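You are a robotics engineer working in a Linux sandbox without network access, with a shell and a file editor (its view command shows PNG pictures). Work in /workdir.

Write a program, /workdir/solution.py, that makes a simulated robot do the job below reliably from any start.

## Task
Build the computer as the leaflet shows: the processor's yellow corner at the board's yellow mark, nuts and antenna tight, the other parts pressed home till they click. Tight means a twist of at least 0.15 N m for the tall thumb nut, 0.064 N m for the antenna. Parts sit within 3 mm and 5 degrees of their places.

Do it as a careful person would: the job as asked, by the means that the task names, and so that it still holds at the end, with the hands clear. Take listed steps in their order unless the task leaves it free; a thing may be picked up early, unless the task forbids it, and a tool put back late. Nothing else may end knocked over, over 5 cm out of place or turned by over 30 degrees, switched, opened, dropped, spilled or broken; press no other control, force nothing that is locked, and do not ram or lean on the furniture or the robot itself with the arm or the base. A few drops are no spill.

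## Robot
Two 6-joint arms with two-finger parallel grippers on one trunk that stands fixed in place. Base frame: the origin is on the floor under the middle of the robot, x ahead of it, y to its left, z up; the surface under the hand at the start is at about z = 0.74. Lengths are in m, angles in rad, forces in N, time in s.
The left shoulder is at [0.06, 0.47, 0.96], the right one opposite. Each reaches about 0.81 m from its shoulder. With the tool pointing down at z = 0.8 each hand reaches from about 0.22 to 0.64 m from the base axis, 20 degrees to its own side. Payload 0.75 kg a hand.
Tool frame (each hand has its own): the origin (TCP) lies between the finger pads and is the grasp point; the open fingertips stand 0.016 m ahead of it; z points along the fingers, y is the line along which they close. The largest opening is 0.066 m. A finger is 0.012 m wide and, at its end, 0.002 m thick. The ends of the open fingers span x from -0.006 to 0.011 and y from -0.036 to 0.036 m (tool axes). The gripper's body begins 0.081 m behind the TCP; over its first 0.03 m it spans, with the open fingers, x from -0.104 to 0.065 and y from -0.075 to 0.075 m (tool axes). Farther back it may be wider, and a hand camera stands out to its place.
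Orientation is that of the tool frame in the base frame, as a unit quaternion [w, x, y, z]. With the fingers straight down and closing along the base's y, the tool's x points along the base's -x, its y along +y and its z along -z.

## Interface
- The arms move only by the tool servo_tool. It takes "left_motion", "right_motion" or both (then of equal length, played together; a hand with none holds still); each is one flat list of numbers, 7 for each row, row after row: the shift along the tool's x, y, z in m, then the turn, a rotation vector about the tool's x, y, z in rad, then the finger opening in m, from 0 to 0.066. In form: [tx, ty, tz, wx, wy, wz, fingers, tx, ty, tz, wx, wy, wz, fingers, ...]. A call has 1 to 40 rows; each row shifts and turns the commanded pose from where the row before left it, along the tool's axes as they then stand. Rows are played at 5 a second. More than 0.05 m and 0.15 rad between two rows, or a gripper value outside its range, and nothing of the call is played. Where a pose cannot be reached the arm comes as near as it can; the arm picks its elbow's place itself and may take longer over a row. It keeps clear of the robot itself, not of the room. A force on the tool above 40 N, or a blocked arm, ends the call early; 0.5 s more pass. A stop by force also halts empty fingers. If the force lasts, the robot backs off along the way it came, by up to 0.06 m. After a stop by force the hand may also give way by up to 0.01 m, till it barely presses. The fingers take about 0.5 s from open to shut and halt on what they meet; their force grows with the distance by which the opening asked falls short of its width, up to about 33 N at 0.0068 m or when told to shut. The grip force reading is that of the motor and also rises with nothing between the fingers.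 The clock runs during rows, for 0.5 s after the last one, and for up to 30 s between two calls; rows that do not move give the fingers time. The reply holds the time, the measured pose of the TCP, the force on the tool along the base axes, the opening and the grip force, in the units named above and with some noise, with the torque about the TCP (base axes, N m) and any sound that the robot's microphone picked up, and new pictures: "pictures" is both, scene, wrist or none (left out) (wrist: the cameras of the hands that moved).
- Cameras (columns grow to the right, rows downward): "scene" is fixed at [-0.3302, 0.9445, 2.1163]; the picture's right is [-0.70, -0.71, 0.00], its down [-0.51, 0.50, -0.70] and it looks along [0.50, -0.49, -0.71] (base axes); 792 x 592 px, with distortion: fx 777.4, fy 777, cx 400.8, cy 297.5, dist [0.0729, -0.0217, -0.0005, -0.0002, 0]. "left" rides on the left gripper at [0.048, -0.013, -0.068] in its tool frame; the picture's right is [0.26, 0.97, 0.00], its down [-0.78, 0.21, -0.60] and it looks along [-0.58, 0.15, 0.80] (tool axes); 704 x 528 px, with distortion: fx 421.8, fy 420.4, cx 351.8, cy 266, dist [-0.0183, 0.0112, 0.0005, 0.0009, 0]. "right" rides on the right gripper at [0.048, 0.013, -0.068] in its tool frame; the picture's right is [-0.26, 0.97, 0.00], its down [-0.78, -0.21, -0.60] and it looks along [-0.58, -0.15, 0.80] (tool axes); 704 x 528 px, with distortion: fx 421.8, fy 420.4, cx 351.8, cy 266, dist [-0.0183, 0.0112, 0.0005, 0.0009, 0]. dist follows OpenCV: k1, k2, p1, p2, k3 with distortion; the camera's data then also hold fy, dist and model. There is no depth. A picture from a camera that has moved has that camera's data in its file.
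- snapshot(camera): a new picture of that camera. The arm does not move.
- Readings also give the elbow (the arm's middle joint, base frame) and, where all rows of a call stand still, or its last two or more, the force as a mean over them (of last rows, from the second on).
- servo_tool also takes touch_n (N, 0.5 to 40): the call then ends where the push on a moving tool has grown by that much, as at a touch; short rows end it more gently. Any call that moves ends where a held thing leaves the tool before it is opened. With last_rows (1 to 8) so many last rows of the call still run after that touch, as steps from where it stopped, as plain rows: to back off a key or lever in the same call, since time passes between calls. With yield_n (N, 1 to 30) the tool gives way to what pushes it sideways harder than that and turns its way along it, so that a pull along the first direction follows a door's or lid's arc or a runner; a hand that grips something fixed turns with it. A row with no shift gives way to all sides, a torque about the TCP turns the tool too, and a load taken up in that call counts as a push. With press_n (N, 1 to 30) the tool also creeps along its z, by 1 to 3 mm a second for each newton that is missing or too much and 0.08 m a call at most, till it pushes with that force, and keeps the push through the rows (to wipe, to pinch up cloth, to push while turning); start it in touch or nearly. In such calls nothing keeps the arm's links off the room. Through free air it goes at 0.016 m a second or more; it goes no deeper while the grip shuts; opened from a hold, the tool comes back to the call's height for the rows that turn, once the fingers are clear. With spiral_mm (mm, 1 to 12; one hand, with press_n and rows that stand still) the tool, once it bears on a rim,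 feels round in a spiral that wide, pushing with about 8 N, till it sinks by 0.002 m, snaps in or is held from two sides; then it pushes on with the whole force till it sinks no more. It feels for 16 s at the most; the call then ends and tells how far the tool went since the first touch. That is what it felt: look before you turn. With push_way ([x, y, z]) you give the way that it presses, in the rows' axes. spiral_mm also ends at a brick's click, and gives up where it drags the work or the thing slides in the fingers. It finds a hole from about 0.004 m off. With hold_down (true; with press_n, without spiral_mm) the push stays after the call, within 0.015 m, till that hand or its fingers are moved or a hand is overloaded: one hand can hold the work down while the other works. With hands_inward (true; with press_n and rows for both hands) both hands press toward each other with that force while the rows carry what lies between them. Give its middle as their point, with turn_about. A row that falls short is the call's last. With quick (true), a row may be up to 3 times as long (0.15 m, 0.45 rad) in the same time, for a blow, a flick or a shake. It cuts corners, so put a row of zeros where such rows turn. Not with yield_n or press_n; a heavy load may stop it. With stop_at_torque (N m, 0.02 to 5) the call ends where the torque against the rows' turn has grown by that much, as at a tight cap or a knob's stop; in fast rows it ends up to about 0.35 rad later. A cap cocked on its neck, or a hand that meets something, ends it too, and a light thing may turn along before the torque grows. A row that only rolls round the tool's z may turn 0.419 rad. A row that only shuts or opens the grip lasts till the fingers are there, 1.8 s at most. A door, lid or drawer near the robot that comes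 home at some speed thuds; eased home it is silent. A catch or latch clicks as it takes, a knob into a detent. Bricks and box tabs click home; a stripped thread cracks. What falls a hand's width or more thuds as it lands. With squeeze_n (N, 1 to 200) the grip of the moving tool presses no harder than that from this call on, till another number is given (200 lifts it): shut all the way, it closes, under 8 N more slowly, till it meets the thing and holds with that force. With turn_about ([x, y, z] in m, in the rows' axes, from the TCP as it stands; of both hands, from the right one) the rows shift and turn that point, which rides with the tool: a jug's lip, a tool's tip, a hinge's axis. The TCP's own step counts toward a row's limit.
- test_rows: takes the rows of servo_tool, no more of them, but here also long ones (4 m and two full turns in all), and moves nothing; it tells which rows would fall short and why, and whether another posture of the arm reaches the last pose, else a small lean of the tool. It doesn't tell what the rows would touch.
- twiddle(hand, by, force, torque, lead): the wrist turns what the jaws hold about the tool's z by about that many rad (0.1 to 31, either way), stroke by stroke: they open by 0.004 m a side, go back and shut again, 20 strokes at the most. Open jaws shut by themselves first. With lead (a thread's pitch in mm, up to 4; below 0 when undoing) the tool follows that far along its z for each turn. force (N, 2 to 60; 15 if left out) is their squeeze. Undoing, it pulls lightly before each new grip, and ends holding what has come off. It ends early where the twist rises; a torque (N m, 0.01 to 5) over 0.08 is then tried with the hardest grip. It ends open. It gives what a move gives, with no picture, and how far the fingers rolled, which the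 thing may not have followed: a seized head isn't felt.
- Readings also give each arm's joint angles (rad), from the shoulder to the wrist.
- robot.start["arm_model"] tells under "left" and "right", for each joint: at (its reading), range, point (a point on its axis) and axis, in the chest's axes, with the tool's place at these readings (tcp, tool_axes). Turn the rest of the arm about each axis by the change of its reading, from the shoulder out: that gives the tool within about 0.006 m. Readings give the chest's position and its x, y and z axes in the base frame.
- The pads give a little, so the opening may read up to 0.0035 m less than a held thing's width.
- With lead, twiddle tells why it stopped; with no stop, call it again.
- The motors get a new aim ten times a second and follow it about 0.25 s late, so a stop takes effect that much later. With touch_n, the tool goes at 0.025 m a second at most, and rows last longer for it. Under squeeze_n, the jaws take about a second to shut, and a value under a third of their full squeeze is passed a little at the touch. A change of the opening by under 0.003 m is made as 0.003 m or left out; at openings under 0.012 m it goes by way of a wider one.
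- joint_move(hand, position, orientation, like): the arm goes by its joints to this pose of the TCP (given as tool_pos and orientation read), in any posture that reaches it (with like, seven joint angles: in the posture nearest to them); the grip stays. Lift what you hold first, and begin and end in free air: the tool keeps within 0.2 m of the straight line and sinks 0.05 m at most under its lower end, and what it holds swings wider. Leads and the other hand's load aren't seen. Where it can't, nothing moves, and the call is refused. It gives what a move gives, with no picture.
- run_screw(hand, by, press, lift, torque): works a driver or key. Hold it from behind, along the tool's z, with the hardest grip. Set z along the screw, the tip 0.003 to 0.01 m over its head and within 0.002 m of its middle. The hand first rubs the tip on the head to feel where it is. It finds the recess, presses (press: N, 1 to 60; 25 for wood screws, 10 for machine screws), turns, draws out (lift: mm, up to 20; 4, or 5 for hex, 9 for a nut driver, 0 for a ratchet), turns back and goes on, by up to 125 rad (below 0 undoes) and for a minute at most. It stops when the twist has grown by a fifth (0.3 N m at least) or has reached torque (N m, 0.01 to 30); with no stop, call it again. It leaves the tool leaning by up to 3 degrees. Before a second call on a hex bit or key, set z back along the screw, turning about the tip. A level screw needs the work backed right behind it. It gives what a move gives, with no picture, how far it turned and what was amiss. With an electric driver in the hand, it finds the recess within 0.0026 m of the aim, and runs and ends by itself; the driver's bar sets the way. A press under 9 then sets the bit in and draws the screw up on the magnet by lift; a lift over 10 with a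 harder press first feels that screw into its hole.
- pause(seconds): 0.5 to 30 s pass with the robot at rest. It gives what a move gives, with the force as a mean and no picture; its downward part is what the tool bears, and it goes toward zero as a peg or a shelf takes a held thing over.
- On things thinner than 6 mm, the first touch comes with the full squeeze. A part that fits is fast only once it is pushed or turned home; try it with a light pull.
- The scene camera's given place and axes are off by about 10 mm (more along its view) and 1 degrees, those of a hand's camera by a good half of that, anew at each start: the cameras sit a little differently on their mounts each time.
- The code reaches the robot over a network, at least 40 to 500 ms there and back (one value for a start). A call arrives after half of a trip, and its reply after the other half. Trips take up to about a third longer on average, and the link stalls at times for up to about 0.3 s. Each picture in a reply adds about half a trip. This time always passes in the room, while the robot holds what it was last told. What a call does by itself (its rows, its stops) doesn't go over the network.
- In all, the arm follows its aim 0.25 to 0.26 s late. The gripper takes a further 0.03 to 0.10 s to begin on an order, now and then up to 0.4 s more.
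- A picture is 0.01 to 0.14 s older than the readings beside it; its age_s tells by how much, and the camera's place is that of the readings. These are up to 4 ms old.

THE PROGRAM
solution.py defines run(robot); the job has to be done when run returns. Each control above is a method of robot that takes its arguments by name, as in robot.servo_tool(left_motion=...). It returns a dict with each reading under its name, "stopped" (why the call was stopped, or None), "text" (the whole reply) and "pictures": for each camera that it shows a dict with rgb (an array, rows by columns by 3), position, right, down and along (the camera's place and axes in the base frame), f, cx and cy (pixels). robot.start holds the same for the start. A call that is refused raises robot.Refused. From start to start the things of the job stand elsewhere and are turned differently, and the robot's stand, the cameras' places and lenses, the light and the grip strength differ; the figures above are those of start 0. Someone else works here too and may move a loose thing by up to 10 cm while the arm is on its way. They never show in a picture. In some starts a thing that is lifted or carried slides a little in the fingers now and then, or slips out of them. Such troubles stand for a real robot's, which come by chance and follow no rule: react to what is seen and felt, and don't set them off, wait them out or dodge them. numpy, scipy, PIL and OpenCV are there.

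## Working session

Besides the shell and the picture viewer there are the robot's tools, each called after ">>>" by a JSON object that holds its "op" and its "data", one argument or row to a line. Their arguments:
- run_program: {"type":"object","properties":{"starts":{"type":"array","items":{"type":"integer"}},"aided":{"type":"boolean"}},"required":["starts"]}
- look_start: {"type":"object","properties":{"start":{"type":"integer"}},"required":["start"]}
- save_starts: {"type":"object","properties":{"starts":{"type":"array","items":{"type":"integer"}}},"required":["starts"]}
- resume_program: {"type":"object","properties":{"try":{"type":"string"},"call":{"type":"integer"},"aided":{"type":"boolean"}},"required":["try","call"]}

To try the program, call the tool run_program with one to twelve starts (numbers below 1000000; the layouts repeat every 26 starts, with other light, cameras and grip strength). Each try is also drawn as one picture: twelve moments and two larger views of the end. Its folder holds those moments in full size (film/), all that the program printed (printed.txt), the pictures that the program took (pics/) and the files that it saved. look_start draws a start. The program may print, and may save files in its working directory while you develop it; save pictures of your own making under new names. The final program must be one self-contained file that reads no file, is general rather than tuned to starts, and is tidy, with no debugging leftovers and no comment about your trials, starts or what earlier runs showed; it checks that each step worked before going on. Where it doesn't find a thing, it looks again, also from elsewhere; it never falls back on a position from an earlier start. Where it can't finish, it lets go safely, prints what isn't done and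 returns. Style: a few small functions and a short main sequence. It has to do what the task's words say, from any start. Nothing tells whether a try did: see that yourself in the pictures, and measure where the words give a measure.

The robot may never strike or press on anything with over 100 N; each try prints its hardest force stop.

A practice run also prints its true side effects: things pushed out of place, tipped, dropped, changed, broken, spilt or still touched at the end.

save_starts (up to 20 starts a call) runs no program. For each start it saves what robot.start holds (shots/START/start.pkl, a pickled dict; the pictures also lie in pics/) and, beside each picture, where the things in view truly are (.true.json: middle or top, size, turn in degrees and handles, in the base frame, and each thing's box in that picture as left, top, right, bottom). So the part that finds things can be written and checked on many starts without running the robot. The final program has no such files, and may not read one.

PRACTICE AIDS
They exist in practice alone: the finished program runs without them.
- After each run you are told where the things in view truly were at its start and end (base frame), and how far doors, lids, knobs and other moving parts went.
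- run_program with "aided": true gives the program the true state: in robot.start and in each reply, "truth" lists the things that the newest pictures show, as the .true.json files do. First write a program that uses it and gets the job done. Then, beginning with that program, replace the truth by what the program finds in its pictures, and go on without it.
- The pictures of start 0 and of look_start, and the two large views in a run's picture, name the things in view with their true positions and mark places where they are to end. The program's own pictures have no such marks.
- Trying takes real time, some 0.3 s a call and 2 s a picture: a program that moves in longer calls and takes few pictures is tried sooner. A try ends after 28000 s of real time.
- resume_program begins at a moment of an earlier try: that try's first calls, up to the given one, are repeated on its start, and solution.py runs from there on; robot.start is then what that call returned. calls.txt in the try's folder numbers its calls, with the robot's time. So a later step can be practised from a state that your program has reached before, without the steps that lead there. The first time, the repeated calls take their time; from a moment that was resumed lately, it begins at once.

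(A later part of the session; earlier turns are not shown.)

```bash
cd /workdir && ls && wc -l src/*.py dev/*.py && cat src/a_geometry.py src/b_solids.py src/c_parts.py
```

```text
dev
pics
runs
shots
solution.py
src
start0
   81 src/a_geometry.py
   83 src/b_solids.py
  134 src/c_parts.py
  234 src/d_vision.py
   77 src/e_belief.py
  146 src/f_arms.py
   82 src/g_moves.py
   39 src/h_desk.py
   23 dev/ba0.py
   31 dev/base0.py
   42 dev/base1.py
   31 dev/cal0.py
   22 dev/cal1.py
   22 dev/cal2.py
   13 dev/cam.py
   26 dev/debug.py
    5 dev/dry.py
   18 dev/fake.py
   20 dev/fing0.py
   14 dev/fr.py
    8 dev/fr2.py
   12 dev/fr3.py
   31 dev/kin.py
   26 dev/lay.py
   69 dev/lib.py
   14 dev/make.py
   36 dev/mboard.py
    9 dev/mboard2.py
   17 dev/mboard3.py
   33 dev/mfing.py
   48 dev/mpart.py
   13 dev/plan_plot.py
   11 dev/plot.py
   19 dev/reach0.py
   26 dev/setup0.py
   14 dev/sheet.py
   17 dev/t.py
   44 dev/x1.py
   29 dev/x2.py
   33 dev/x3.py
 1652 total
"""Builds the toy computer of the leaflet with two soft arms and their hand cameras.

Every part, the board and the fingers are known as 3D shapes. Fitting their edges to the hand
camera's pictures tells where a part stands, how it sits in the fingers and where its seat is.
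"""
import copy
import itertools

import cv2
import numpy as np
from scipy.spatial.transform import Rotation

MM, DEG = 1e-3, np.pi / 180
TABLE_Z = 0.74
X, Y, Z = np.eye(3)
norm = np.linalg.norm


# ---------------------------------------------------------------- poses

def rot(vector):
    return cv2.Rodrigues(np.asarray(vector, float))[0]


def rotvec(R):
    return Rotation.from_matrix(R[:3, :3]).as_rotvec()


def pose(R=np.eye(3), p=(0, 0, 0)):
    T = np.eye(4)
    T[:3, :3], T[:3, 3] = R, p
    return T


def shift(x=0.0, y=0.0, z=0.0):
    return pose(p=(x, y, z))


def turn(axis, angle):
    return pose(rot(axis * angle))


def inv(T):
    return pose(T[:3, :3].T, -T[:3, :3].T @ T[:3, 3])


def apply(T, points):
    return np.asarray(points) @ T[:3, :3].T + T[:3, 3]


def twist_of(T):
    return np.r_[T[:3, 3], rotvec(T)]


def moved(T, twist):
    """T shifted and turned along its own axes."""
    return T @ pose(rot(twist[3:]), twist[:3])


def adjoint(T):
    """Maps a small twist in T's own axes to the same motion in the axes that T is given in."""
    R, p = T[:3, :3], T[:3, 3]
    return np.block([[R, np.cross(p, R.T).T], [np.zeros((3, 3)), R]])


def yaw_of(T):
    return np.arctan2(T[1, 0] - T[0, 1], T[0, 0] + T[1, 1])


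def on_table(x, y, yaw, z=0.0):
    return shift(x, y, TABLE_Z + z) @ turn(Z, yaw)


def wrap(angle, period=2 * np.pi):
    return (angle + period / 2) % period - period / 2


def spread(mm, degrees):
    """Standard deviations of a twist, one column for each of its six ways."""
    return np.diag(np.r_[np.ones(3) * mm * MM, np.ones(3) * degrees * DEG])


# ---------------------------------------------------------------- shapes

class Solid:
    """A convex piece between two rings of corners (mm), with a colour."""

    def __init__(self, lower, upper, colour, sharp=True):
        lower, upper = np.array(lower, float) * MM, np.array(upper, float) * MM
        n = len(lower)
        ring, after = np.arange(n), (np.arange(n) + 1) % n
        self.corners, self.colour, self.sharp = np.r_[lower, upper], np.array(colour, float), sharp
        sides = np.cross(upper[after] - lower, upper - lower[after])
        caps = [np.cross(c - c[0], c[after] - c[0]).sum(0) for c in (lower, upper)]
        normals = np.r_[sides, caps]
        middles = np.r_[(lower + upper + lower[after] + upper[after]) / 4, [lower.mean(0), upper.mean(0)]]
        normals *= np.sign(np.sum(normals * (middles - self.corners.mean(0)), 1))[:, None]
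        self.normals = normals / norm(normals, axis=1)[:, None]
        self.offsets = np.sum(self.normals * middles, 1)
        self.edges = self.corners[np.r_[np.c_[ring, after], np.c_[ring, after] + n, np.c_[after, after + n]]]
        self.edge_faces = np.r_[np.c_[ring, ring * 0 + n], np.c_[ring, ring * 0 + n + 1], np.c_[ring, after]]

    def placed(self, T):
        twin = copy.copy(self)
        twin.corners, twin.edges, twin.normals = apply(T, self.corners), apply(T, self.edges), self.normals @ T[:3, :3].T
        twin.offsets = self.offsets + twin.normals @ T[:3, 3]
        return twin


def prism(outline, z, colour, taper=1.0, sharp=True):
    outline = np.array(outline, float)
    top = outline.mean(0) + (outline - outline.mean(0)) * taper
    return Solid([(*p, z[0]) for p in outline], [(*p, z[1]) for p in top], colour, sharp)


def box(x, y, z, colour, sharp=True):
    """Each extent is a pair (from, to), or a half size about zero."""
    x, y = [(-e, e) if np.isscalar(e) else e for e in (x, y)]
    return prism([(x[0], y[0]), (x[1], y[0]), (x[1], y[1]), (x[0], y[1])], z, colour, sharp=sharp)


def post(x, y, radius, z, colour, taper=1.0, sides=20, sharp=True):
    a = np.arange(sides) * 2 * np.pi / sides
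    return prism(np.c_[x + radius * np.cos(a), y + radius * np.sin(a)], z, colour, taper, sharp)


def frame(x, y, inner, outer, z, colour, floor=None):
    """Four walls round a pocket, whose bottom may have a colour of its own."""
    (a, b), (c, d) = inner, outer
    pieces = [((-c, -a), (-d, d)), ((a, c), (-d, d)), ((-a, a), (-d, -b)), ((-a, a), (b, d))]
    walls = [box(np.add(u, x), np.add(v, y), z, colour) for u, v in pieces]
    return walls + ([box((x - a, x + a), (y - b, y + b), (z[0], z[1] - 2.5), floor, False)] if floor else [])


def pierced(x, radius, half, z, colour, sides=16):
    """A plate with a round hole in its middle."""
    a = np.arange(sides + 1) * 2 * np.pi / sides
    rays = np.c_[np.cos(a), np.sin(a)]
    inner, outer = rays * radius + (x, 0), rays / np.abs(rays).max(1)[:, None] * half + (x, 0)
    return [prism([inner[k], outer[k], outer[k + 1], inner[k + 1]], z, colour) for k in range(sides)]


class Shape:
    """Solids that move together."""

    def __init__(self, solids):
        self.solids = solids
        self.first_face = first = np.cumsum([0] + [len(s.normals) for s in solids])[:-1]
        self.corners = np.concatenate([s.corners for s in solids])
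        self.first_corner = np.cumsum([0] + [len(s.corners) for s in solids])[:-1]
        self.normals = np.concatenate([s.normals for s in solids])
        self.offsets = np.concatenate([s.offsets for s in solids])
        self.edges = np.concatenate([s.edges for s in solids])
        self.edge_faces = np.concatenate([s.edge_faces + k for s, k in zip(solids, first)])
        self.sharp = np.concatenate([[s.sharp] * len(s.edges) for s in solids])
        a, b = self.normals[self.edge_faces.T]
        self.smooth = np.sum(a * b, 1) > 0.8
        self.low, self.high = self.corners.min(0), self.corners.max(0)


    def distance(self, points):
        """How far points lie outside the shape, at least."""
        beyond = points @ self.normals.T - self.offsets
        return np.maximum.reduceat(beyond, self.first_face, 1).min(1)


# ---------------------------------------------------------------- the kit (mm; x away from the robot, y left)

TABLE, GREEN, GOLD, CREAM = (160, 192, 218), (50, 112, 76), (182, 155, 65), (235, 238, 225)
RED, WHITE, GREY, BLUE = (160, 58, 52), (215, 222, 222), (175, 190, 197), (53, 102, 175)
YELLOW, TRAY, CAGE, STEEL = (215, 190, 68), (78, 82, 88), (140, 150, 160), (195, 198, 200)
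BLACK, BRASS, COPPER, ORANGE = (50, 53, 58), (115, 95, 35), (120, 72, 45), (185, 108, 55)
TEAL, PURPLE, SHROUD, DARK = (50, 145, 157), (112, 70, 175), (75, 82, 93), (22, 24, 26)
ALLOY = (160, 163, 163)
DECK, PCB, STUD = 9.8, 19.3, 46.0


def tint(colour, factor):
    return tuple(np.multiply(colour, factor))


def slot(x, y, inner, outer, colour):
    return frame(x, y, inner, outer, (PCB, PCB + 6.8), colour, tint(colour, 0.5))


def board():
    solids = [box((-169.5, 79.5), (-181.5, 117.3), (2, DECK), TRAY), box((-162.5, 72.6), (-118.5, 110.1), (PCB - 1, PCB), GREEN),
              *frame(0, 0, (21, 21), (25, 25), (PCB, 24.9), CREAM), box(21, 21, (PCB, 22), tint(CREAM, 0.85)),
              box(18, 18, (22, 22.1), GOLD), prism([(-18.7, 35.2), (-35.2, 35.2), (-35.2, 18.7)], (PCB, PCB + 0.1), YELLOW),
              *slot(-90, 20, (2.6, 45.2), (4.5, 48.3), GREY), *slot(-150, 35, (2.6, 17.7), (4.5, 20.9), BLUE),
              *frame(-122, -96, (31.6, 11.7), (34.9, 13.9), (PCB, 21.9), BLACK),
              *frame(-80, -155, (2.9, 6.55), (7.9, 11.9), (DECK, 21.8), STEEL, DARK),
              post(-140, -155, 5.8, (DECK, 19.8), BRASS, sides=6), post(-140, -155, 2.85, (19.8, 26.9), BRASS)]
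    for s in (-1, 1):
        solids += slot(-2, 58 * s, (66.1, 2.4), (69.3, 4.55), WHITE) + slot(-2, 81 * s, (66.1, 2.4), (69.3, 4.55), RED)
        solids += [post(STUD * s, 0, 4.9, (PCB, 27.3), tint(GREEN, 0.8)), post(STUD * s, 0, 4.9, (27.3, 27.4), STEEL),
                   post(STUD * s, 0, 3, (27.4, 41.3), STEEL)]
        solids += frame(20, -151.4 + 15.5 * s, (35.6, 4.65), (41.9, 11.9), (DECK, 31.9), CAGE, DARK)
    return solids + [box((-21.9, 61.9), (-155, -147.8), (DECK, 31.9), CAGE)]


def processor():
    return [box(20, 20, (0, 2), GREEN), box(16.7, 16.7, (2, 5.9), tint(GREEN, 1.3), False), box(16.7, 16.7, (5.9, 6), ALLOY),
            prism([(-15.5, 15.5), (-4.3, 15.5), (-15.5, 4.3)], (6, 6.05), YELLOW)]


def pedestal():
    return [box(25, 25, (0, 3.8), TRAY), box(12, 12, (3.8, 16), tint(TRAY, 0.7), False)]


def cooler():
    solids = [box(28, 28, (0, 5.2), COPPER), box(26, 26, (5.2, 5.7), tint(COPPER, 0.5), False)]
    solids += [box(28, (y - 0.75, y + 0.75), (5.2, 28), ALLOY, abs(y) > 22) for y in np.linspace(-27.25, 27.25, 15)]
    for s in (-1, 1):
        solids += pierced(STUD * s, 3.9, (10, 11), (0, 3), ALLOY) + [box((28 * s, 36 * s), 11, (0, 3), ALLOY)]
    return solids


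def nut():
    return [post(0, 0, 5.9, (0, 30), BLACK), post(0, 0, 10.4, (30, 40), BLACK), post(0, 0, 3, (40, 40.05), DARK)]


def fan():
    return [box(28, 28, (0, 16), BLACK), post(0, 0, 26.7, (16, 16.05), DARK, sides=32), post(0, 0, 22, (16.05, 16.1), ORANGE, sharp=False)]


def memory(colour):
    low, thick, near, far, under, over = F(6), 3.45, 5, 55, 20.3, 27.2
    labels = [box((near * s, far * s), thick + 0.15, (under, over), BLACK) for s in (-1, 1)]
    return [box(64.5, 0.8, (0, low), GOLD), box(66, thick, (low, 36), colour)] + labels


def drive():
    return [box(35, 4, (0, 100), TEAL)]


def flash():
    plug = F(12.5)
    return [box(2.25, 6, (0, plug), STEEL), box(4.2, 9.2, (plug, 52), YELLOW)]


def antenna():
    collar, knee, rod = 12.3, 53, 6.7
    return [post(0, 0, 7.3, (0, collar), BRASS), post(0, 0, rod, (collar, knee), BLACK),
            post(0, 0, rod, (knee, 93), BLACK, 0.6)]


def heat_sink():
    base, fin = 6, 1.05
    fins = [box(31, (y - fin, y + fin), (base, 16), PURPLE) for y in np.linspace(fin - 11, 11 - fin, 5)]
    return fins + [box(31, 11, (0, base), PURPLE), box(30, 10, (base, 14), tint(PURPLE, 0.4), False)]


def graphics_card():
    low, front, back, end, under, over = F(7), -26, -3, 80, F(9), 73
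    radius, apart, height = 29, 38, 39.5
    fans = [post(0, 0, radius, (0, 0.05), DARK, sides=28).placed(shift(front * MM, apart * s * MM, height * MM) @ turn(Y, -np.pi / 2)) for s in (-1, 1)]
    return fans + [box(0.8, 44, (0, low), GOLD), box(1.0, 80, (low, 75), tint(GREEN, 0.5)), box((front, back), end, (under, over), SHROUD)]


def sound_card():
    low, thick, end, under, over = F(7), 3.7, 34.5, F(18), 47.3
    return [box(0.8, 17, (0, low), GOLD), box(1.1, 50, (low, 56), BLUE), box(thick, end, (under, over), BLUE)]


def rack(x, y, height):
    return [box(x, y, (0, height), TRAY)]


def memory_rack():
    return rack(75, 75, 20)


def drive_rack():
    return rack(43, 50, 22)


def holder():
    return rack(18, 55, 15)


def card_rack():
    return rack(55, 90, 26)


def hand(gap):
    """Fingers, rail, cameras and wrist in the tool frame."""
    def strut(tip, knee, y, z):
        rings = ((tip, (0, 1.8), 17.6), (knee, y, z))
        return [[(x[0], y[0], z), (x[0], y[1], z), (x[1], y[1], z), (x[1], y[0], z)] for x, y, z in rings]

    pieces = [(*strut((8.5, 2), (19.55, 9.95), (4.9, 27), -39), True), (*strut((-1.3, 3), (-25, -9.3), (6.4, 23.5), -48), True)]
    for knuckle in ([(19, -36.5), (25, -45), (27.5, -51), (27, -57), (21, -60), (10, -42)],
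                    [(-22, -40), (-30, -51), (-30, -57), (-21, -60), (-8, -46)], [(-21, -58), (21, -58), (21, -82), (-21, -82)]):
        pieces.append(([(x, 5, z) for x, z in knuckle], [(x, 25, z) for x, z in knuckle], False))
    fingers = [Solid(*(np.array([a, b]) + (0, gap / MM / 2, 0)) * (1, s, 1), DARK, sharp) for a, b, sharp in pieces for s in (-1, 1)]
    body = [((-30, 24), 75, (-115, -81)), ((-104, -30), 25, (-160, -96)), ((-35, 35), 35, (-215, -115)), ((24, 62), 25, (-100, -86))]
    return fingers + [box(*extents, DARK, False) for extents in body]
```

```bash
cd /workdir && cat src/d_vision.py src/e_belief.py
```

```text
# ---------------------------------------------------------------- seeing

CHROMA = 2.0 * np.eye(3) - 1.0 / 3


class View:
    """One picture without its distortion. T is the camera's pose in the base frame."""

    def __init__(self, picture, T, gain=1.0, camera=None):
        self.T, self.camera = T, camera
        self.f, self.c = np.array([picture["f"], picture["fy"]]), np.array([picture["cx"], picture["cy"]])
        K = np.array([[self.f[0], 0, self.c[0]], [0, self.f[1], self.c[1]], [0, 0, 1]])
        self.size = np.array(picture["rgb"].shape[1::-1])
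        maps = cv2.initUndistortRectifyMap(K, np.array(picture["dist"], float), None, K, tuple(self.size), cv2.CV_32F)
        rgb = cv2.remap(np.float32(picture["rgb"]), *maps, cv2.INTER_CUBIC, borderMode=cv2.BORDER_REPLICATE)
        self.rgb = np.float32(rgb * gain)
        self.blurs = {}

    def blurred(self, sigma):
        if sigma not in self.blurs:
            self.blurs[sigma] = cv2.GaussianBlur(self.rgb, (0, 0), sigma) @ np.float32(CHROMA)
        return self.blurs[sigma]

    def sample(self, pixels, sigma):
        flat = np.float32(pixels.reshape(len(pixels), -1, 2))
        colours = cv2.remap(self.blurred(sigma), flat, None, cv2.INTER_LINEAR, borderMode=cv2.BORDER_REPLICATE)
        return colours.reshape(*pixels.shape[:-1], 3)

    def pixels(self, points):
        """Where points given in the camera's axes appear."""
        return points[..., :2] / np.maximum(points[..., 2:], 1e-3) * self.f + self.c

    def rays(self, pixels):
        return np.c_[(pixels - self.c) / self.f, np.ones(len(pixels))]

    def ground(self, pixels, height):
        """Where pixels lie on a level plane that far above the table."""
        rays = self.rays(pixels) @ self.T[:3, :3].T
        return self.T[:3, 3] + rays * ((TABLE_Z + height - self.T[2, 3]) / np.minimum(rays[:, 2], -1e-3))[:, None]

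    def inside(self, pixels, margin=4):
        return np.all((pixels > margin) & (pixels < self.size - 1 - margin), -1)


def render(view, scene, pixels):
    """Nearness (1 / depth), colour and owner of what `scene`, pairs of shape and pose, shows at pixels."""
    rays = view.rays(pixels)
    near, owner = np.zeros(len(rays)), np.full(len(rays), -1)
    colour = np.tile(np.array(TABLE, float), (len(rays), 1))
    u, v = np.ascontiguousarray(pixels.T)
    for index, (shape, T) in enumerate(scene):
        C = inv(view.T) @ T
        eye, corners = inv(C)[:3, 3], apply(C, shape.corners)
        seen = view.pixels(corners)
        low, high = np.minimum.reduceat(seen, shape.first_corner), np.maximum.reduceat(seen, shape.first_corner)
        shown = np.maximum.reduceat(corners[:, 2], shape.first_corner) > 0
        shown &= np.all((high > pixels.min(0)) & (low < pixels.max(0)), 1)
        for k in np.flatnonzero(shown):
            solid = shape.solids[k]
            mine = np.flatnonzero((u > low[k, 0]) & (u < high[k, 0]) & (v > low[k, 1]) & (v < high[k, 1]))
            room = solid.offsets - solid.normals @ eye
            front = room < 0
            if not len(mine) or not front.any():
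                continue
            w = (solid.normals @ C[:3, :3].T / room[:, None]) @ rays[mine].T
            enter = w[front].min(0)
            hit = enter > np.maximum(w[~front].max(0), near[mine])
            up = (solid.normals[front] @ T[2, :3])[w[front][:, hit].argmin(0)]
            near[mine[hit]], owner[mine[hit]] = enter[hit], index
            colour[mine[hit]] = solid.colour * (0.68 + 0.32 * np.maximum(up, -0.5))[:, None]
    return near, colour, owner


class Edges:
    """Points on the visible edges of the first body of a scene, with the step in colour expected across them."""

    def __init__(self, view, scene, spacing=4.0, most=900, margin=4):
        shape, T = scene[0]
        C = inv(view.T) @ T
        facing = (shape.offsets < shape.normals @ inv(C)[:3, 3])[shape.edge_faces].sum(1)
        ends = apply(C, shape.edges)
        ids = np.flatnonzero(shape.sharp & (facing > 0) & ~(shape.smooth & (facing == 2)))
        depth = np.maximum(ends[ids, :, 2].mean(1), 0.04)
        length = norm(ends[ids, 1] - ends[ids, 0], axis=1) / depth * view.f[0]
        count = np.clip(np.round(length / spacing), length > 1.5, 150).astype(int)
        along = (np.arange(count.sum()) - np.repeat(np.cumsum(count) - count, count) + 0.5) / np.repeat(count, count)
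        ids = np.repeat(ids, count)
        way = ends[ids, 1] - ends[ids, 0]
        points = ends[ids, 0] + way * along[:, None]
        pixels = view.pixels(points)
        tangent = view.pixels(points + way * 1e-3) - pixels
        across = tangent[:, ::-1] * (-1, 1) / (norm(tangent, axis=1)[:, None] + 1e-12)
        keep = np.flatnonzero((points[:, 2] > 0.015) & view.inside(pixels, margin))
        step = np.zeros((len(points), 3))
        if len(keep):
            p, a = pixels[keep], across[keep]
            near, colour, owner = render(view, scene, np.r_[p, p + 1.2 * a, p - 1.2 * a])
            near, colour, owner = near.reshape(3, -1), colour.reshape(3, -1, 3), owner.reshape(3, -1)
            step[keep] = (colour[1] - colour[2]) @ CHROMA
            clear = (near[0] * (points[keep, 2] - 0.2 * MM) < 1) & np.any(owner[1:] == 0, 0)
            keep = keep[clear & (norm(step[keep], axis=1) > 0.15 * colour[1:].mean((0, 2)) + 12)]
        if len(keep) > most:
            keep = keep[np.linspace(0, len(keep) - 1, most).astype(int)]
        self.points, self.across, self.step = apply(inv(C), points[keep]), across[keep], step[keep]
        self.ids, self.along, self.count = ids[keep], along[keep], len(keep)

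    def response(self, change):
        """How well changes in colour (edge points first, colour last) agree with the expected steps."""
        size = norm(self.step, axis=1)
        along = np.einsum("n...c,nc->n...", change, np.float32(self.step / size[:, None]))
        agreement = along / (np.sqrt(np.einsum("...c,...c", change, change)) + 4)
        return (along.T / size).T * np.abs(agreement)

    def flow(self, view, C):
        """Pixels of the points with the body at C in the camera's axes, and their change per twist."""
        points = apply(C, self.points)
        n = self.across * view.f / points[:, 2:]
        pull = np.c_[n, -np.sum(n * points[:, :2], 1) / points[:, 2]] @ C[:3, :3]
        return view.pixels(points), np.c_[pull, np.cross(self.points, pull)]

    def match(self, view, pixels, reach):
        """Distance across each edge to the best step in the picture, and how good that step is."""
        offsets = np.arange(-reach - 1.5, reach + 1.6, 0.5)
        line = view.sample(pixels[:, None] + self.across[:, None] * offsets[:, None], 0.7)
        offsets, score = offsets[2:-2], self.response(line[:, 4:] - line[:, :-4])
        left, middle, right = score[:, :-2], score[:, 1:-1], score[:, 2:]
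        peaks = np.clip(middle / 0.22, 0, 1) * (middle >= left) * (middle > right)
        best = np.argmax((peaks + 0.3 * middle * (peaks > 0)) * np.exp(-0.5 * (offsets[1:-1] / reach) ** 2), 1)
        left, middle, right, peaks = [a[np.arange(self.count), best] for a in (left, middle, right, peaks)]
        fine = 0.25 * (left - right) / np.minimum(left - 2 * middle + right, -1e-6)
        return offsets[1:-1][best] + np.clip(fine, -0.25, 0.25), peaks * view.inside(pixels)


def search(view, scene, freedom, tries=1200):
    """The pose, within the spread `freedom` about its present one, at which the first body's edges fit best."""
    T, rng = scene[0][1], np.random.default_rng(0)
    edges = Edges(view, scene, 5.0, 220, -30)
    if edges.count < 10:
        return T
    C = inv(view.T) @ T
    sways, ways = np.linalg.svd(edges.flow(view, C)[1] @ freedom / np.sqrt(edges.count), full_matrices=False)[1:]
    if norm(sways) < 1.2:
        return T
    freedom, pool, scale, width = freedom @ ways.T, np.zeros((1, 6)), np.ones(6), np.clip(norm(sways) / 3, 1.0, 12)
    while True:
        pool = np.r_[pool, pool[rng.integers(len(pool), size=tries)] + rng.normal(size=(tries, 6)) * scale * (sways > 0.5)]
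        twists = pool @ freedom.T
        turned = C[:3, :3] @ Rotation.from_rotvec(twists[:, 3:]).as_matrix()
        points = (edges.points @ turned.reshape(-1, 3).T).reshape(edges.count, -1, 3) + apply(C, twists[:, :3])
        pixels, across = view.pixels(points), edges.across[:, None] * max(width, 1.2)
        sigma = max(0.7, round(width * 0.6))
        change = view.sample(pixels + across, sigma) - view.sample(pixels - across, sigma)
        score = np.clip(edges.response(change) / 0.4, -0.3, 1).mean(0) - 0.003 * np.sum(pool ** 2, 1)
        pool = pool[np.argsort(-score)[:20]]
        if width < 0.9:
            return moved(T, freedom @ pool[0])
        scale = np.minimum(0.6, 1.2 * width / (sways + 1e-6))
        width, tries = width * 0.65, max(400, tries // 2)


def refine(view, scene, freedom, prior):
    """Fits the first body of the scene, which may leave `prior` by the twist freedom @ u with u ~ N(0, 1).

    Gives the share of its edge points that fit, their number, u and the covariance of u.
    """
    u = np.linalg.solve(freedom, twist_of(inv(prior) @ scene[0][1]))
    for step, reach in enumerate((4, 2.5, 1.5, 1.5)):
        edges = Edges(view, scene) if step % 2 == 0 else edges
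        if not edges.count:
            return 0.0, 0, u, np.eye(6)
        pixels, flow = edges.flow(view, inv(view.T) @ scene[0][1])
        (distance, good), J, du = edges.match(view, pixels, reach), flow @ freedom, 0 * u
        for _ in range(6):
            weight = 0.5 * good / (1 + ((distance - J @ du) / (0.45 * reach)) ** 2) ** 2
            normal = J.T @ (J * weight[:, None]) + np.eye(6)
            du = np.linalg.solve(normal, J.T @ (weight * distance) - u)
        u = u + du
        scene[0] = (scene[0][0], moved(prior, freedom @ u))
    return np.mean(good * (np.abs(distance) < 1.2)), edges.count, u, np.linalg.inv(normal)


def hues(rgb):
    """Colours in units in which about 1 is a clear difference, whatever the shade."""
    total = rgb.sum(-1) + 60
    return np.stack([np.log(total) / 0.4, (rgb[..., 0] - rgb[..., 1]) / total / 0.05, (rgb[..., 1] - rgb[..., 2]) / total / 0.05], -1)


def likeness(seen, expected):
    size = 1 + 0.2 * norm(expected[..., 1:], axis=-1)
    return np.exp(-0.5 * np.sum((seen - expected) ** 2, -1) / size ** 2)


def stencil(view, shape, T):
    """Points (in its own axes) that show a shape and the table round it, their hues and their weights."""
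    corners = view.pixels(apply(inv(view.T) @ T, shape.corners))
    low, high = corners.min(0), corners.max(0)
    grid = np.stack(np.meshgrid(*np.linspace(low - 0.2 * (high - low), high + 0.2 * (high - low), 22).T), -1).reshape(-1, 2)
    near, colour, owner = render(view, [(shape, T)], grid)
    on = owner == 0
    points = np.where(on[:, None], apply(view.T, view.rays(grid) / np.maximum(near, 1e-3)[:, None]), view.ground(grid, 0))
    round_it = cv2.dilate(np.uint8(on).reshape(22, 22), np.ones((5, 5))).ravel() > on
    kind = np.unique(np.round(hues(colour) / 2), axis=0, return_inverse=True)[1].ravel()
    weight = on / np.sqrt(np.bincount(kind)[kind])
    weight = 0.7 * weight / max(weight.sum(), 1e-9) + 0.3 * round_it / max(round_it.sum(), 1)
    keep = np.flatnonzero(weight)[::2]
    return apply(inv(T), points[keep]), hues(colour[keep]), weight[keep] / weight[keep].sum()


def spot(view, shape, yaws, scene, count=3):
    """The likeliest poses of a shape on the table by the colours of a picture, where `scene` hides nothing."""
    step = np.clip(np.min((shape.high - shape.low)[:2]) / 7, 4 * MM, 16 * MM)
    places = np.stack(np.meshgrid(np.arange(0.2, 0.9, step), np.arange(-0.7, 0.7, step), TABLE_Z), -1).reshape(-1, 3)
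    pixels = view.pixels(apply(inv(view.T), places + (shape.high + shape.low) * Z / 2))
    places, pixels = places[view.inside(pixels)], pixels[view.inside(pixels)]
    colours = hues(cv2.GaussianBlur(view.rgb, (0, 0), 1.0))
    busy = cv2.dilate(np.uint8(likeness(colours, hues(np.array(TABLE))) < 0.6), np.ones((7, 7)))
    places = places[busy[tuple(np.int32(pixels).T[::-1])] > 0]
    grid = np.stack(np.meshgrid(*[np.arange(0, n, 4.0) for n in view.size]), -1)
    free = render(view, scene, grid.reshape(-1, 2))[2].reshape(grid.shape[:2]) < 0
    colours[..., 0] += 99 * (cv2.resize(np.uint8(free), tuple(view.size), interpolation=cv2.INTER_NEAREST) == 0)
    cells, found = np.unique(np.round(places / 0.25), axis=0, return_inverse=True)[1].ravel(), []
    for here in (places[cells == k] for k in np.unique(cells)):
        for yaw in yaws:
            points, expected, weight = stencil(view, shape, on_table(*here.mean(0)[:2], yaw))
            pixels = view.pixels(apply(inv(view.T), points @ rot(Z * yaw).T) + (here @ view.T[:3, :3])[:, None])
            seen = cv2.remap(colours, np.float32(pixels), None, cv2.INTER_NEAREST, borderValue=99)
            score = (likeness(seen, np.float32(expected)) + 0.35 * (seen[..., 0] > 90)) @ weight
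            found += [(score[k], *here[k, :2], yaw) for k in np.argsort(-score)[:30]]
    best = []
    for score, x, y, yaw in sorted(found, reverse=True):
        if len(best) < count and all(norm((x, y) - T[:2, 3]) > 4 * step or abs(wrap(yaw - yaw_of(T))) > 1 for _, T in best):
            best.append((score, on_table(x, y, yaw)))
    return best


# ---------------------------------------------------------------- what is known, and how well

def planar(mm, degrees):
    return spread(np.array([mm, mm, 0]), np.array([0, 0, degrees]))


class Body:
    """Something rigid whose pose `local` in the frame of its parent is estimated."""

    def __init__(self, world, name, solids=None):
        self.world, self.name, self.shape = world, name, solids and Shape(solids)
        self.parent = self.local = None
        self.slots = slice(len(world.cov), len(world.cov) + 6)
        world.cov = np.pad(world.cov, (0, 6))
        world.bodies.append(self)

    def put(self, parent, local, doubt):
        self.parent, self.local = parent, local
        self.world.cov[self.slots], self.world.cov[:, self.slots] = 0, 0
        self.loosen(doubt)

    def loosen(self, doubt):
        self.world.cov[self.slots, self.slots] += doubt @ doubt.T

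    def correct(self, change):
        self.local = moved(self.local, change)

    def known(self):
        return self.local is not None and (self.parent is None or self.parent.known())

    def pose(self):
        return self.parent.pose() @ self.local if self.parent else self.local

    def jacobian(self):
        """Its twist, in its own axes, for a change of the whole estimate."""
        J = adjoint(inv(self.local)) @ self.parent.jacobian() if self.parent else np.zeros((6, len(self.world.cov)))
        J[:, self.slots] += np.eye(6)
        return J

    def family(self):
        """The body and what stands in it or is held by it."""
        return [self] + [b for b in self.world.bodies if b.parent is self and b.shape and b.known()]

    def whole(self):
        return Shape(self.shape.solids + [s.placed(b.local) for b in self.family()[1:] for s in b.shape.solids])


class World:
    """A Kalman filter over the poses of all things, the arms' joint errors and the cameras' mounts."""

    def __init__(self):
        self.bodies, self.cov = [], np.zeros((0, 0))

    def scene(self, without=()):
        return [(b.shape, b.pose()) for b in self.bodies if b.shape and b.known() and b not in without]

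    def fit(self, view, body, alone=False, least=0.35):
        """Learns from where a body's edges lie in a picture; gives the share of them that fit, or 0."""
        view.T, T = view.camera.pose(), body.pose()
        members = [body] if alone else body.family()
        scene = [(body.shape if alone else body.whole(), T)] + self.scene(members)
        J = body.jacobian() - adjoint(inv(T) @ view.T) @ view.camera.jacobian()
        blur = spread(0.1, 0.04)
        freedom = np.linalg.cholesky(J @ self.cov @ J.T + blur @ blur.T)
        scene[0] = (scene[0][0], search(view, scene, freedom))
        share, count, u, left = refine(view, scene, freedom, T)
        DEBUG(view, scene, body, share, count, u)
        if share < least or count < 20 or norm(u) > 7:
            return 0.0
        gain = np.linalg.solve(freedom, J @ self.cov).T
        self.cov = self.cov - gain @ (np.eye(6) - left) @ gain.T
        for b in self.bodies:
            if b.local is not None:
                b.correct(gain[b.slots] @ u)
        return share
```

```bash
cd /workdir && cat src/f_arms.py src/g_moves.py src/h_desk.py
```

```text
# ---------------------------------------------------------------- the arms

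UPPER, FORE, PALM = np.array([0.05955, 0, 0.3]), 0.3, 0.1997
LIMITS = np.array([[-2.9, -1.7, 0.42, -2.9, 0.25, -2.98], [2.9, 1.2, 2.9, 2.9, 2.14, 2.98]])
LAG = np.array([[-2, -22, -4, -2.5, -3, -3], [2, 9, 6, 2.5, 3, 3]]) * 1e-3
JERK = np.array([1.2, 3, 3, 3, 3, 3]) * 1e-3
OPEN = 0.066


def links(shoulder, q):
    """The tool's pose, and a point and the axis of each joint."""
    R, p, points, axes = np.eye(3), shoulder, [], []
    for axis, angle, reach in zip((Z, Y, Y, X, Y, X), q - (0, 0, np.pi / 2, 0, 0, 0), (0 * X, UPPER, FORE * X, 0 * X, 0 * X, PALM * X)):
        points.append(p)
        axes.append(R @ axis)
        R = R @ rot(axis * angle)
        p = p + R @ reach
    return pose(R @ rot(Y * np.pi / 2), p), np.array(points), np.array(axes)


def joints(shoulder, T):
    """The joint angles for a pose of the tool; those of the stretched arm where it is too far."""
    w, upper = T[:3, 3] - PALM * T[:3, 2] - shoulder, norm(UPPER)
    bend = np.arccos(np.clip((w @ w - upper ** 2 - FORE ** 2) / (2 * upper * FORE), -1, 1))
    lean = np.arctan2(norm(w[:2]), w[2]) - np.arctan2(FORE * np.sin(bend), upper + FORE * np.cos(bend))
    waist, crook = np.arctan2(w[1], w[0]), np.arctan2(UPPER[0], UPPER[2])
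    M = (rot(Z * waist) @ rot(Y * (lean + bend - np.pi / 2))).T @ T[:3, :3] @ rot(-Y * np.pi / 2)
    return np.array([waist, lean - crook, bend + crook, np.arctan2(M[1, 0], -M[2, 0]), np.arccos(np.clip(M[0, 0], -1, 1)),
                     np.arctan2(M[0, 1], M[0, 2])])


def pointing(heading, tilt=0.0):
    """A tool that points down, leaning by `tilt` toward `heading`, with its camera on the side away from there."""
    return turn(Z, heading) @ turn(Y, np.pi - tilt)


def camera_pose(picture):
    axes = np.array([picture["right"], picture["down"], picture["along"]]).T
    return pose(Rotation.from_matrix(axes).as_matrix(), picture["position"])


class Arm(Body):
    """`q` are the joint readings, `errors` what they are off by, and `lag` how far the command is ahead of them."""

    def __init__(self, world, side):
        self.stand = Body(world, side)
        self.stand.put(None, np.eye(4), spread(1.5, 0.02))
        super().__init__(world, side, hand(OPEN))
        start, self.sign = world.robot.start, 1 if side == "left" else -1
        self.shoulder = np.add(start["chest position"], start["arm_model"][side]["point"][1])
        self.errors, self.lag, self.q, self.gap, self.grip = np.zeros(6), LAG.mean(0), None, OPEN, OPEN
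        self.put(self.stand, np.eye(4), np.diag([1, 1, 1, 3.5, 2.5, 3.5]) * DEG)
        self.read(start)
        self.camera = Body(world, side)
        self.camera.put(self, inv(self.pose()) @ camera_pose(start["pictures"][side]), spread(4, 0.5))

    def read(self, reply):
        q = np.array(reply[self.name + "_joint angles"])[[0, 1, 3, 4, 5, 6]] * np.where([1, 0, 0, 1, 0, 1], -self.sign, 1)
        T = links(self.shoulder, q)[0]
        q = q + np.linalg.pinv(self.rates(q)[:3]) @ apply(inv(T), reply[self.name + "_tool_pos"])
        if self.q is not None:
            self.loosen(np.eye(6) * 0.05 * DEG * np.sqrt(np.abs(q - self.q).max()))
        self.q, self.force = q, np.array(reply[self.name + "_ft_force"])
        if abs(reply[self.name + "_finger_gap"] - self.gap) > 0.15 * MM:
            self.gap = reply[self.name + "_finger_gap"]
            self.shape = Shape(hand(self.gap))

    def rates(self, q):
        """The tool's twist, in its own axes, for a turn of each joint."""
        T, points, axes = links(self.shoulder, q)
        return np.c_[np.cross(axes, T[:3, 3] - points) @ T[:3, :3], axes @ T[:3, :3]].T

    def pose(self, q=None):
        return self.stand.local @ links(self.shoulder, (self.q if q is None else q) + self.errors)[0]

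    def jacobian(self):
        J = adjoint(inv(self.pose()) @ self.stand.local) @ self.stand.jacobian()
        J[:, self.slots] = self.rates(self.q + self.errors)
        return J

    def correct(self, change):
        self.errors = self.errors + change

    def angles(self, T):
        return joints(self.shoulder, inv(self.stand.local) @ T) - self.errors

    def reaches(self, T):
        q = self.angles(T)
        return bool(np.all((q > LIMITS[0]) & (q < LIMITS[1])))

    def play(self, path=(), rest=0, **options):
        """Commands the joint angles of a path one after another, then stands still for `rest` rows."""
        aims, q = [self.q + self.lag, *path], self.q
        poses = [links(self.shoulder, aim)[0] for aim in aims]
        steps = [twist_of(inv(a) @ b) for a, b in zip(poses, poses[1:])] + [np.zeros(6)] * rest
        for aim in aims:
            q = np.clip(q, aim - LAG[1], aim - LAG[0])
        self.lag = aims[-1] - q
        for first in range(0, len(steps), 40):
            rows = [float(v) for step in steps[first:first + 40] for v in (*step, self.grip)]
            reply = self.world.call("servo_tool", **{self.name + "_motion": rows}, **options)
            if reply["stopped"]:
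                break
        return reply

    def rows_to(self, stops, pace=0.04):
        """The commands that lead through stops (joint angles), each joint ahead by what its friction costs."""
        path, q, aim = [], self.q, self.q + self.lag
        for stop in stops:
            goal = stop + np.where(np.abs(stop - q) < 0.001, aim - q, np.where(stop > q, LAG[1], LAG[0]))
            poses = [links(self.shoulder, aim + (goal - aim) * k / 8)[0] for k in range(9)]
            longest = max(np.max(norm(twist_of(inv(a) @ b).reshape(2, 3), axis=1) / (pace, 0.135)) for a, b in zip(poses, poses[1:]))
            path += list(np.linspace(aim, goal, int(8 * longest) + 2)[1:])
            q, aim = stop, goal
        return path

    def glide(self, target, pace=0.015, **options):
        """Moves the tool along a straight line."""
        T = self.pose()
        step = twist_of(inv(T) @ target)
        count = int(norm(step[:3]) / pace) + 1
        return self.play(self.rows_to([self.angles(moved(T, step * k / count)) for k in range(1, count + 1)]), **options)

    def steer(self, target, point=(0, 0, 0), within=0.6 * MM, slack=1.5 * MM, tries=8):
        """Brings `point` (tool axes) to its place at the target pose, level `within` and in height within `slack`."""
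        for _ in range(tries):
            T = self.pose()
            there = apply(T, point)
            weigh = np.diag(1 / np.r_[within, within, slack, [1.0 * DEG] * 3])
            error = weigh @ np.r_[apply(target, point) - there, rotvec(target @ inv(T))]
            DEBUG_STEER(self, error / np.diag(weigh))
            if norm(error) < 1.2:
                return True
            J = weigh @ adjoint(shift(*-there) @ T) @ self.rates(self.q + self.errors)
            plans = [np.linalg.lstsq(J * use, error, rcond=1e-6)[0] * use for use in itertools.product((0, 1), repeat=6)][1:]
            change = min(plans, key=lambda c: np.sum((J @ c - error) ** 2) + np.sum((J * JERK * (c != 0)) ** 2))
            aim = self.q + self.lag
            goal = self.q + change + np.where(change > 0, LAG[1], np.where(change < 0, LAG[0], self.lag))
            self.play(np.linspace(aim, goal, int(np.abs(goal - aim).max() / 0.04) + 2)[1:], rest=1)
        return False

    def fingers(self, gap, **options):
        self.grip = float(np.clip(gap, 0, OPEN))
        return self.play(rest=3, **options)


# ---------------------------------------------------------------- getting about

def outline(shape, spacing=9 * MM):
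    """Points along a shape's edges, no two of them in the same small cell."""
    count = np.int32(norm(shape.edges[:, 1] - shape.edges[:, 0], axis=1) / spacing) + 2
    points = np.concatenate([np.linspace(a, b, n) for (a, b), n in zip(shape.edges, count)])
    return points[np.unique(np.round(points / (spacing / 2)), axis=0, return_index=True)[1]]


def bulk(arm, q, count=14):
    """Points on the line from the elbow by the wrist to the hand."""
    T, points, _ = links(arm.shoulder, q + arm.errors)
    return np.r_[np.linspace(points[2], points[4], count), np.linspace(points[4], apply(T, (0, 0, -0.1)), 4)]


class Clearance:
    """Tells how much room an arm's hand, and what it holds, would have at other joint angles."""

    def __init__(self, arm, without=(), gap=None):
        self.arm, self.other = arm, arm.world.other(arm)
        self.shape = arm.whole() if gap is None else Shape(hand(gap))
        self.points = outline(self.shape)
        self.scene = arm.world.scene([*arm.family(), *without])

    def __call__(self, q):
        T = self.arm.pose(q)
        points = apply(T, self.points)
        apart = norm(bulk(self.arm, q)[:, None] - bulk(self.other, self.other.q), axis=2).min() - 0.11
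        least = min(points[:, 2].min() - TABLE_Z, apart, 0.04)
        for shape, place in self.scene:
            mine = apply(inv(place), points)
            near = np.all((mine > shape.low - least) & (mine < shape.high + least), 1) if least > 0 else ()
            if np.any(near):
                least = min(least, shape.distance(mine[near]).min(), self.shape.distance(apply(inv(T) @ place, shape.corners)).min())
        return least


def raised(arm, q, height):
    """Joint angles with the tool at least that high, drawn toward the shoulder as far as that needs."""
    T = arm.pose(q)
    T[2, 3] = max(T[2, 3], height)
    for _ in range(40):
        if arm.angles(T)[2] > min(q[2] - 0.01, 0.5):
            break
        T[:2, 3] -= 0.01 * (T[:2, 3] - PALM * T[:2, 2] - arm.shoulder[:2])
    return arm.angles(T)


def travel(arm, target, margin=0.028):
    """Goes to a pose in free air, over the lowest route that leaves room."""
    room, start, goal = Clearance(arm), arm.q, arm.angles(target)
    ends, routes = (room(start), room(goal)), []
    for height in np.r_[0, np.arange(0.86, 1.13, 0.04)]:
        stops, spare = [start, raised(arm, start, height), raised(arm, goal, height), goal], []
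        for a, b in zip(stops, stops[1:]):
            for q in np.linspace(a, b, int(np.abs(b - a).max() / 0.06) + 2)[1:]:
                away = [norm(arm.pose(q)[:3, 3] - arm.pose(end)[:3, 3]) for end in (start, goal)]
                spare.append(room(q) - min(margin, *(0.7 * e + 0.2 * d for e, d in zip(ends, away))))
        routes.append((min(spare), stops))
        if min(spare) > 0:
            break
    spare, stops = max(routes, key=lambda route: route[0])
    DEBUG_SAY(arm.name, "travel", target[:3, 3], "spare", spare, len(routes))
    return arm.play(arm.rows_to([b for a, b in zip(stops, stops[1:]) if norm(b - a) > 1e-4] or [goal], 0.04), rest=1)


def park(arm):
    travel(arm, shift(0.3, 0.46 * arm.sign, 1.02) @ pointing(0))


def viewpoint(arm, point, way, distance, roll=0.0):
    """The tool's pose that shows a point, above the fingers in the picture, from that far along the unit vector `way`."""
    ray = arm.camera.local[:3, :3] @ (0, -0.3, 1) / norm((0, -0.3, 1))
    heading, tilt = np.arctan2(-way[1], -way[0]), np.arccos(way[2])
    R = pointing(heading, tilt)[:3, :3] @ rot(Z * roll) @ rot(np.cross(ray, Z) * np.arccos(ray[2]) / norm(ray[:2]))
    return pose(R, point + way * distance - R @ arm.camera.local[:3, 3])


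def direction(heading, elevation):
    return np.array([np.cos(heading) * np.cos(elevation), np.sin(heading) * np.cos(elevation), np.sin(elevation)])


# ---------------------------------------------------------------- the desk and what is on it

class Desk(World):
    def __init__(self, robot):
        super().__init__()
        self.robot, self.arms, self.gains, self.heard = robot, [], {}, ""
        self.top = Body(self, "table")
        self.top.put(None, np.eye(4), adjoint(on_table(0.5, 0, 0)) @ spread(np.array([0, 0, 0.7]), np.array([0.05, 0.05, 0])))
        Body(self, "robot", [box((-300, 150), 600, (600, 775), DARK, False)]).put(None, np.eye(4), spread(0, 0))
        self.arms = self.left, self.right = Arm(self, "left"), Arm(self, "right")
        self.overhead = Body(self, "scene")
        self.overhead.put(None, camera_pose(robot.start["pictures"]["scene"]), spread(np.array([10, 10, 20]), 1))

    def other(self, arm):
        return self.right if arm is self.left else self.left

    def call(self, name, **arguments):
        reply = getattr(self.robot, name)(**arguments)
        for arm in self.arms:
            arm.read(reply)
        DEBUG_CALL(self, name, arguments, reply)
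        return reply

    def view(self, camera, reply=None):
        """A picture in colours scaled so that the table shows its usual one."""
        if reply is None:
            reply = camera.parent.play(rest=1, pictures="wrist") if camera.parent else self.robot.snapshot(camera=camera.name)
        picture = reply["pictures"][camera.name]
        view = View(picture, camera.pose(), self.gains.get(camera, 1.0), camera)
        if camera not in self.gains:
            pixels = np.stack(np.meshgrid(*[np.arange(4, n, 8) for n in view.size]), -1).reshape(-1, 2)
            x, y, _ = view.ground(pixels, 0).T
            colours = view.rgb[pixels[:, 1], pixels[:, 0]][(x > 0.2) & (x < 0.8) & (np.abs(y) < 0.65)]
            colours = colours[colours.sum(1) > 0.7 * np.percentile(colours.sum(1), 85)]
            self.gains[camera] = np.array(TABLE) / np.median(colours, 0)
            view.rgb *= np.float32(self.gains[camera])
        return view
```

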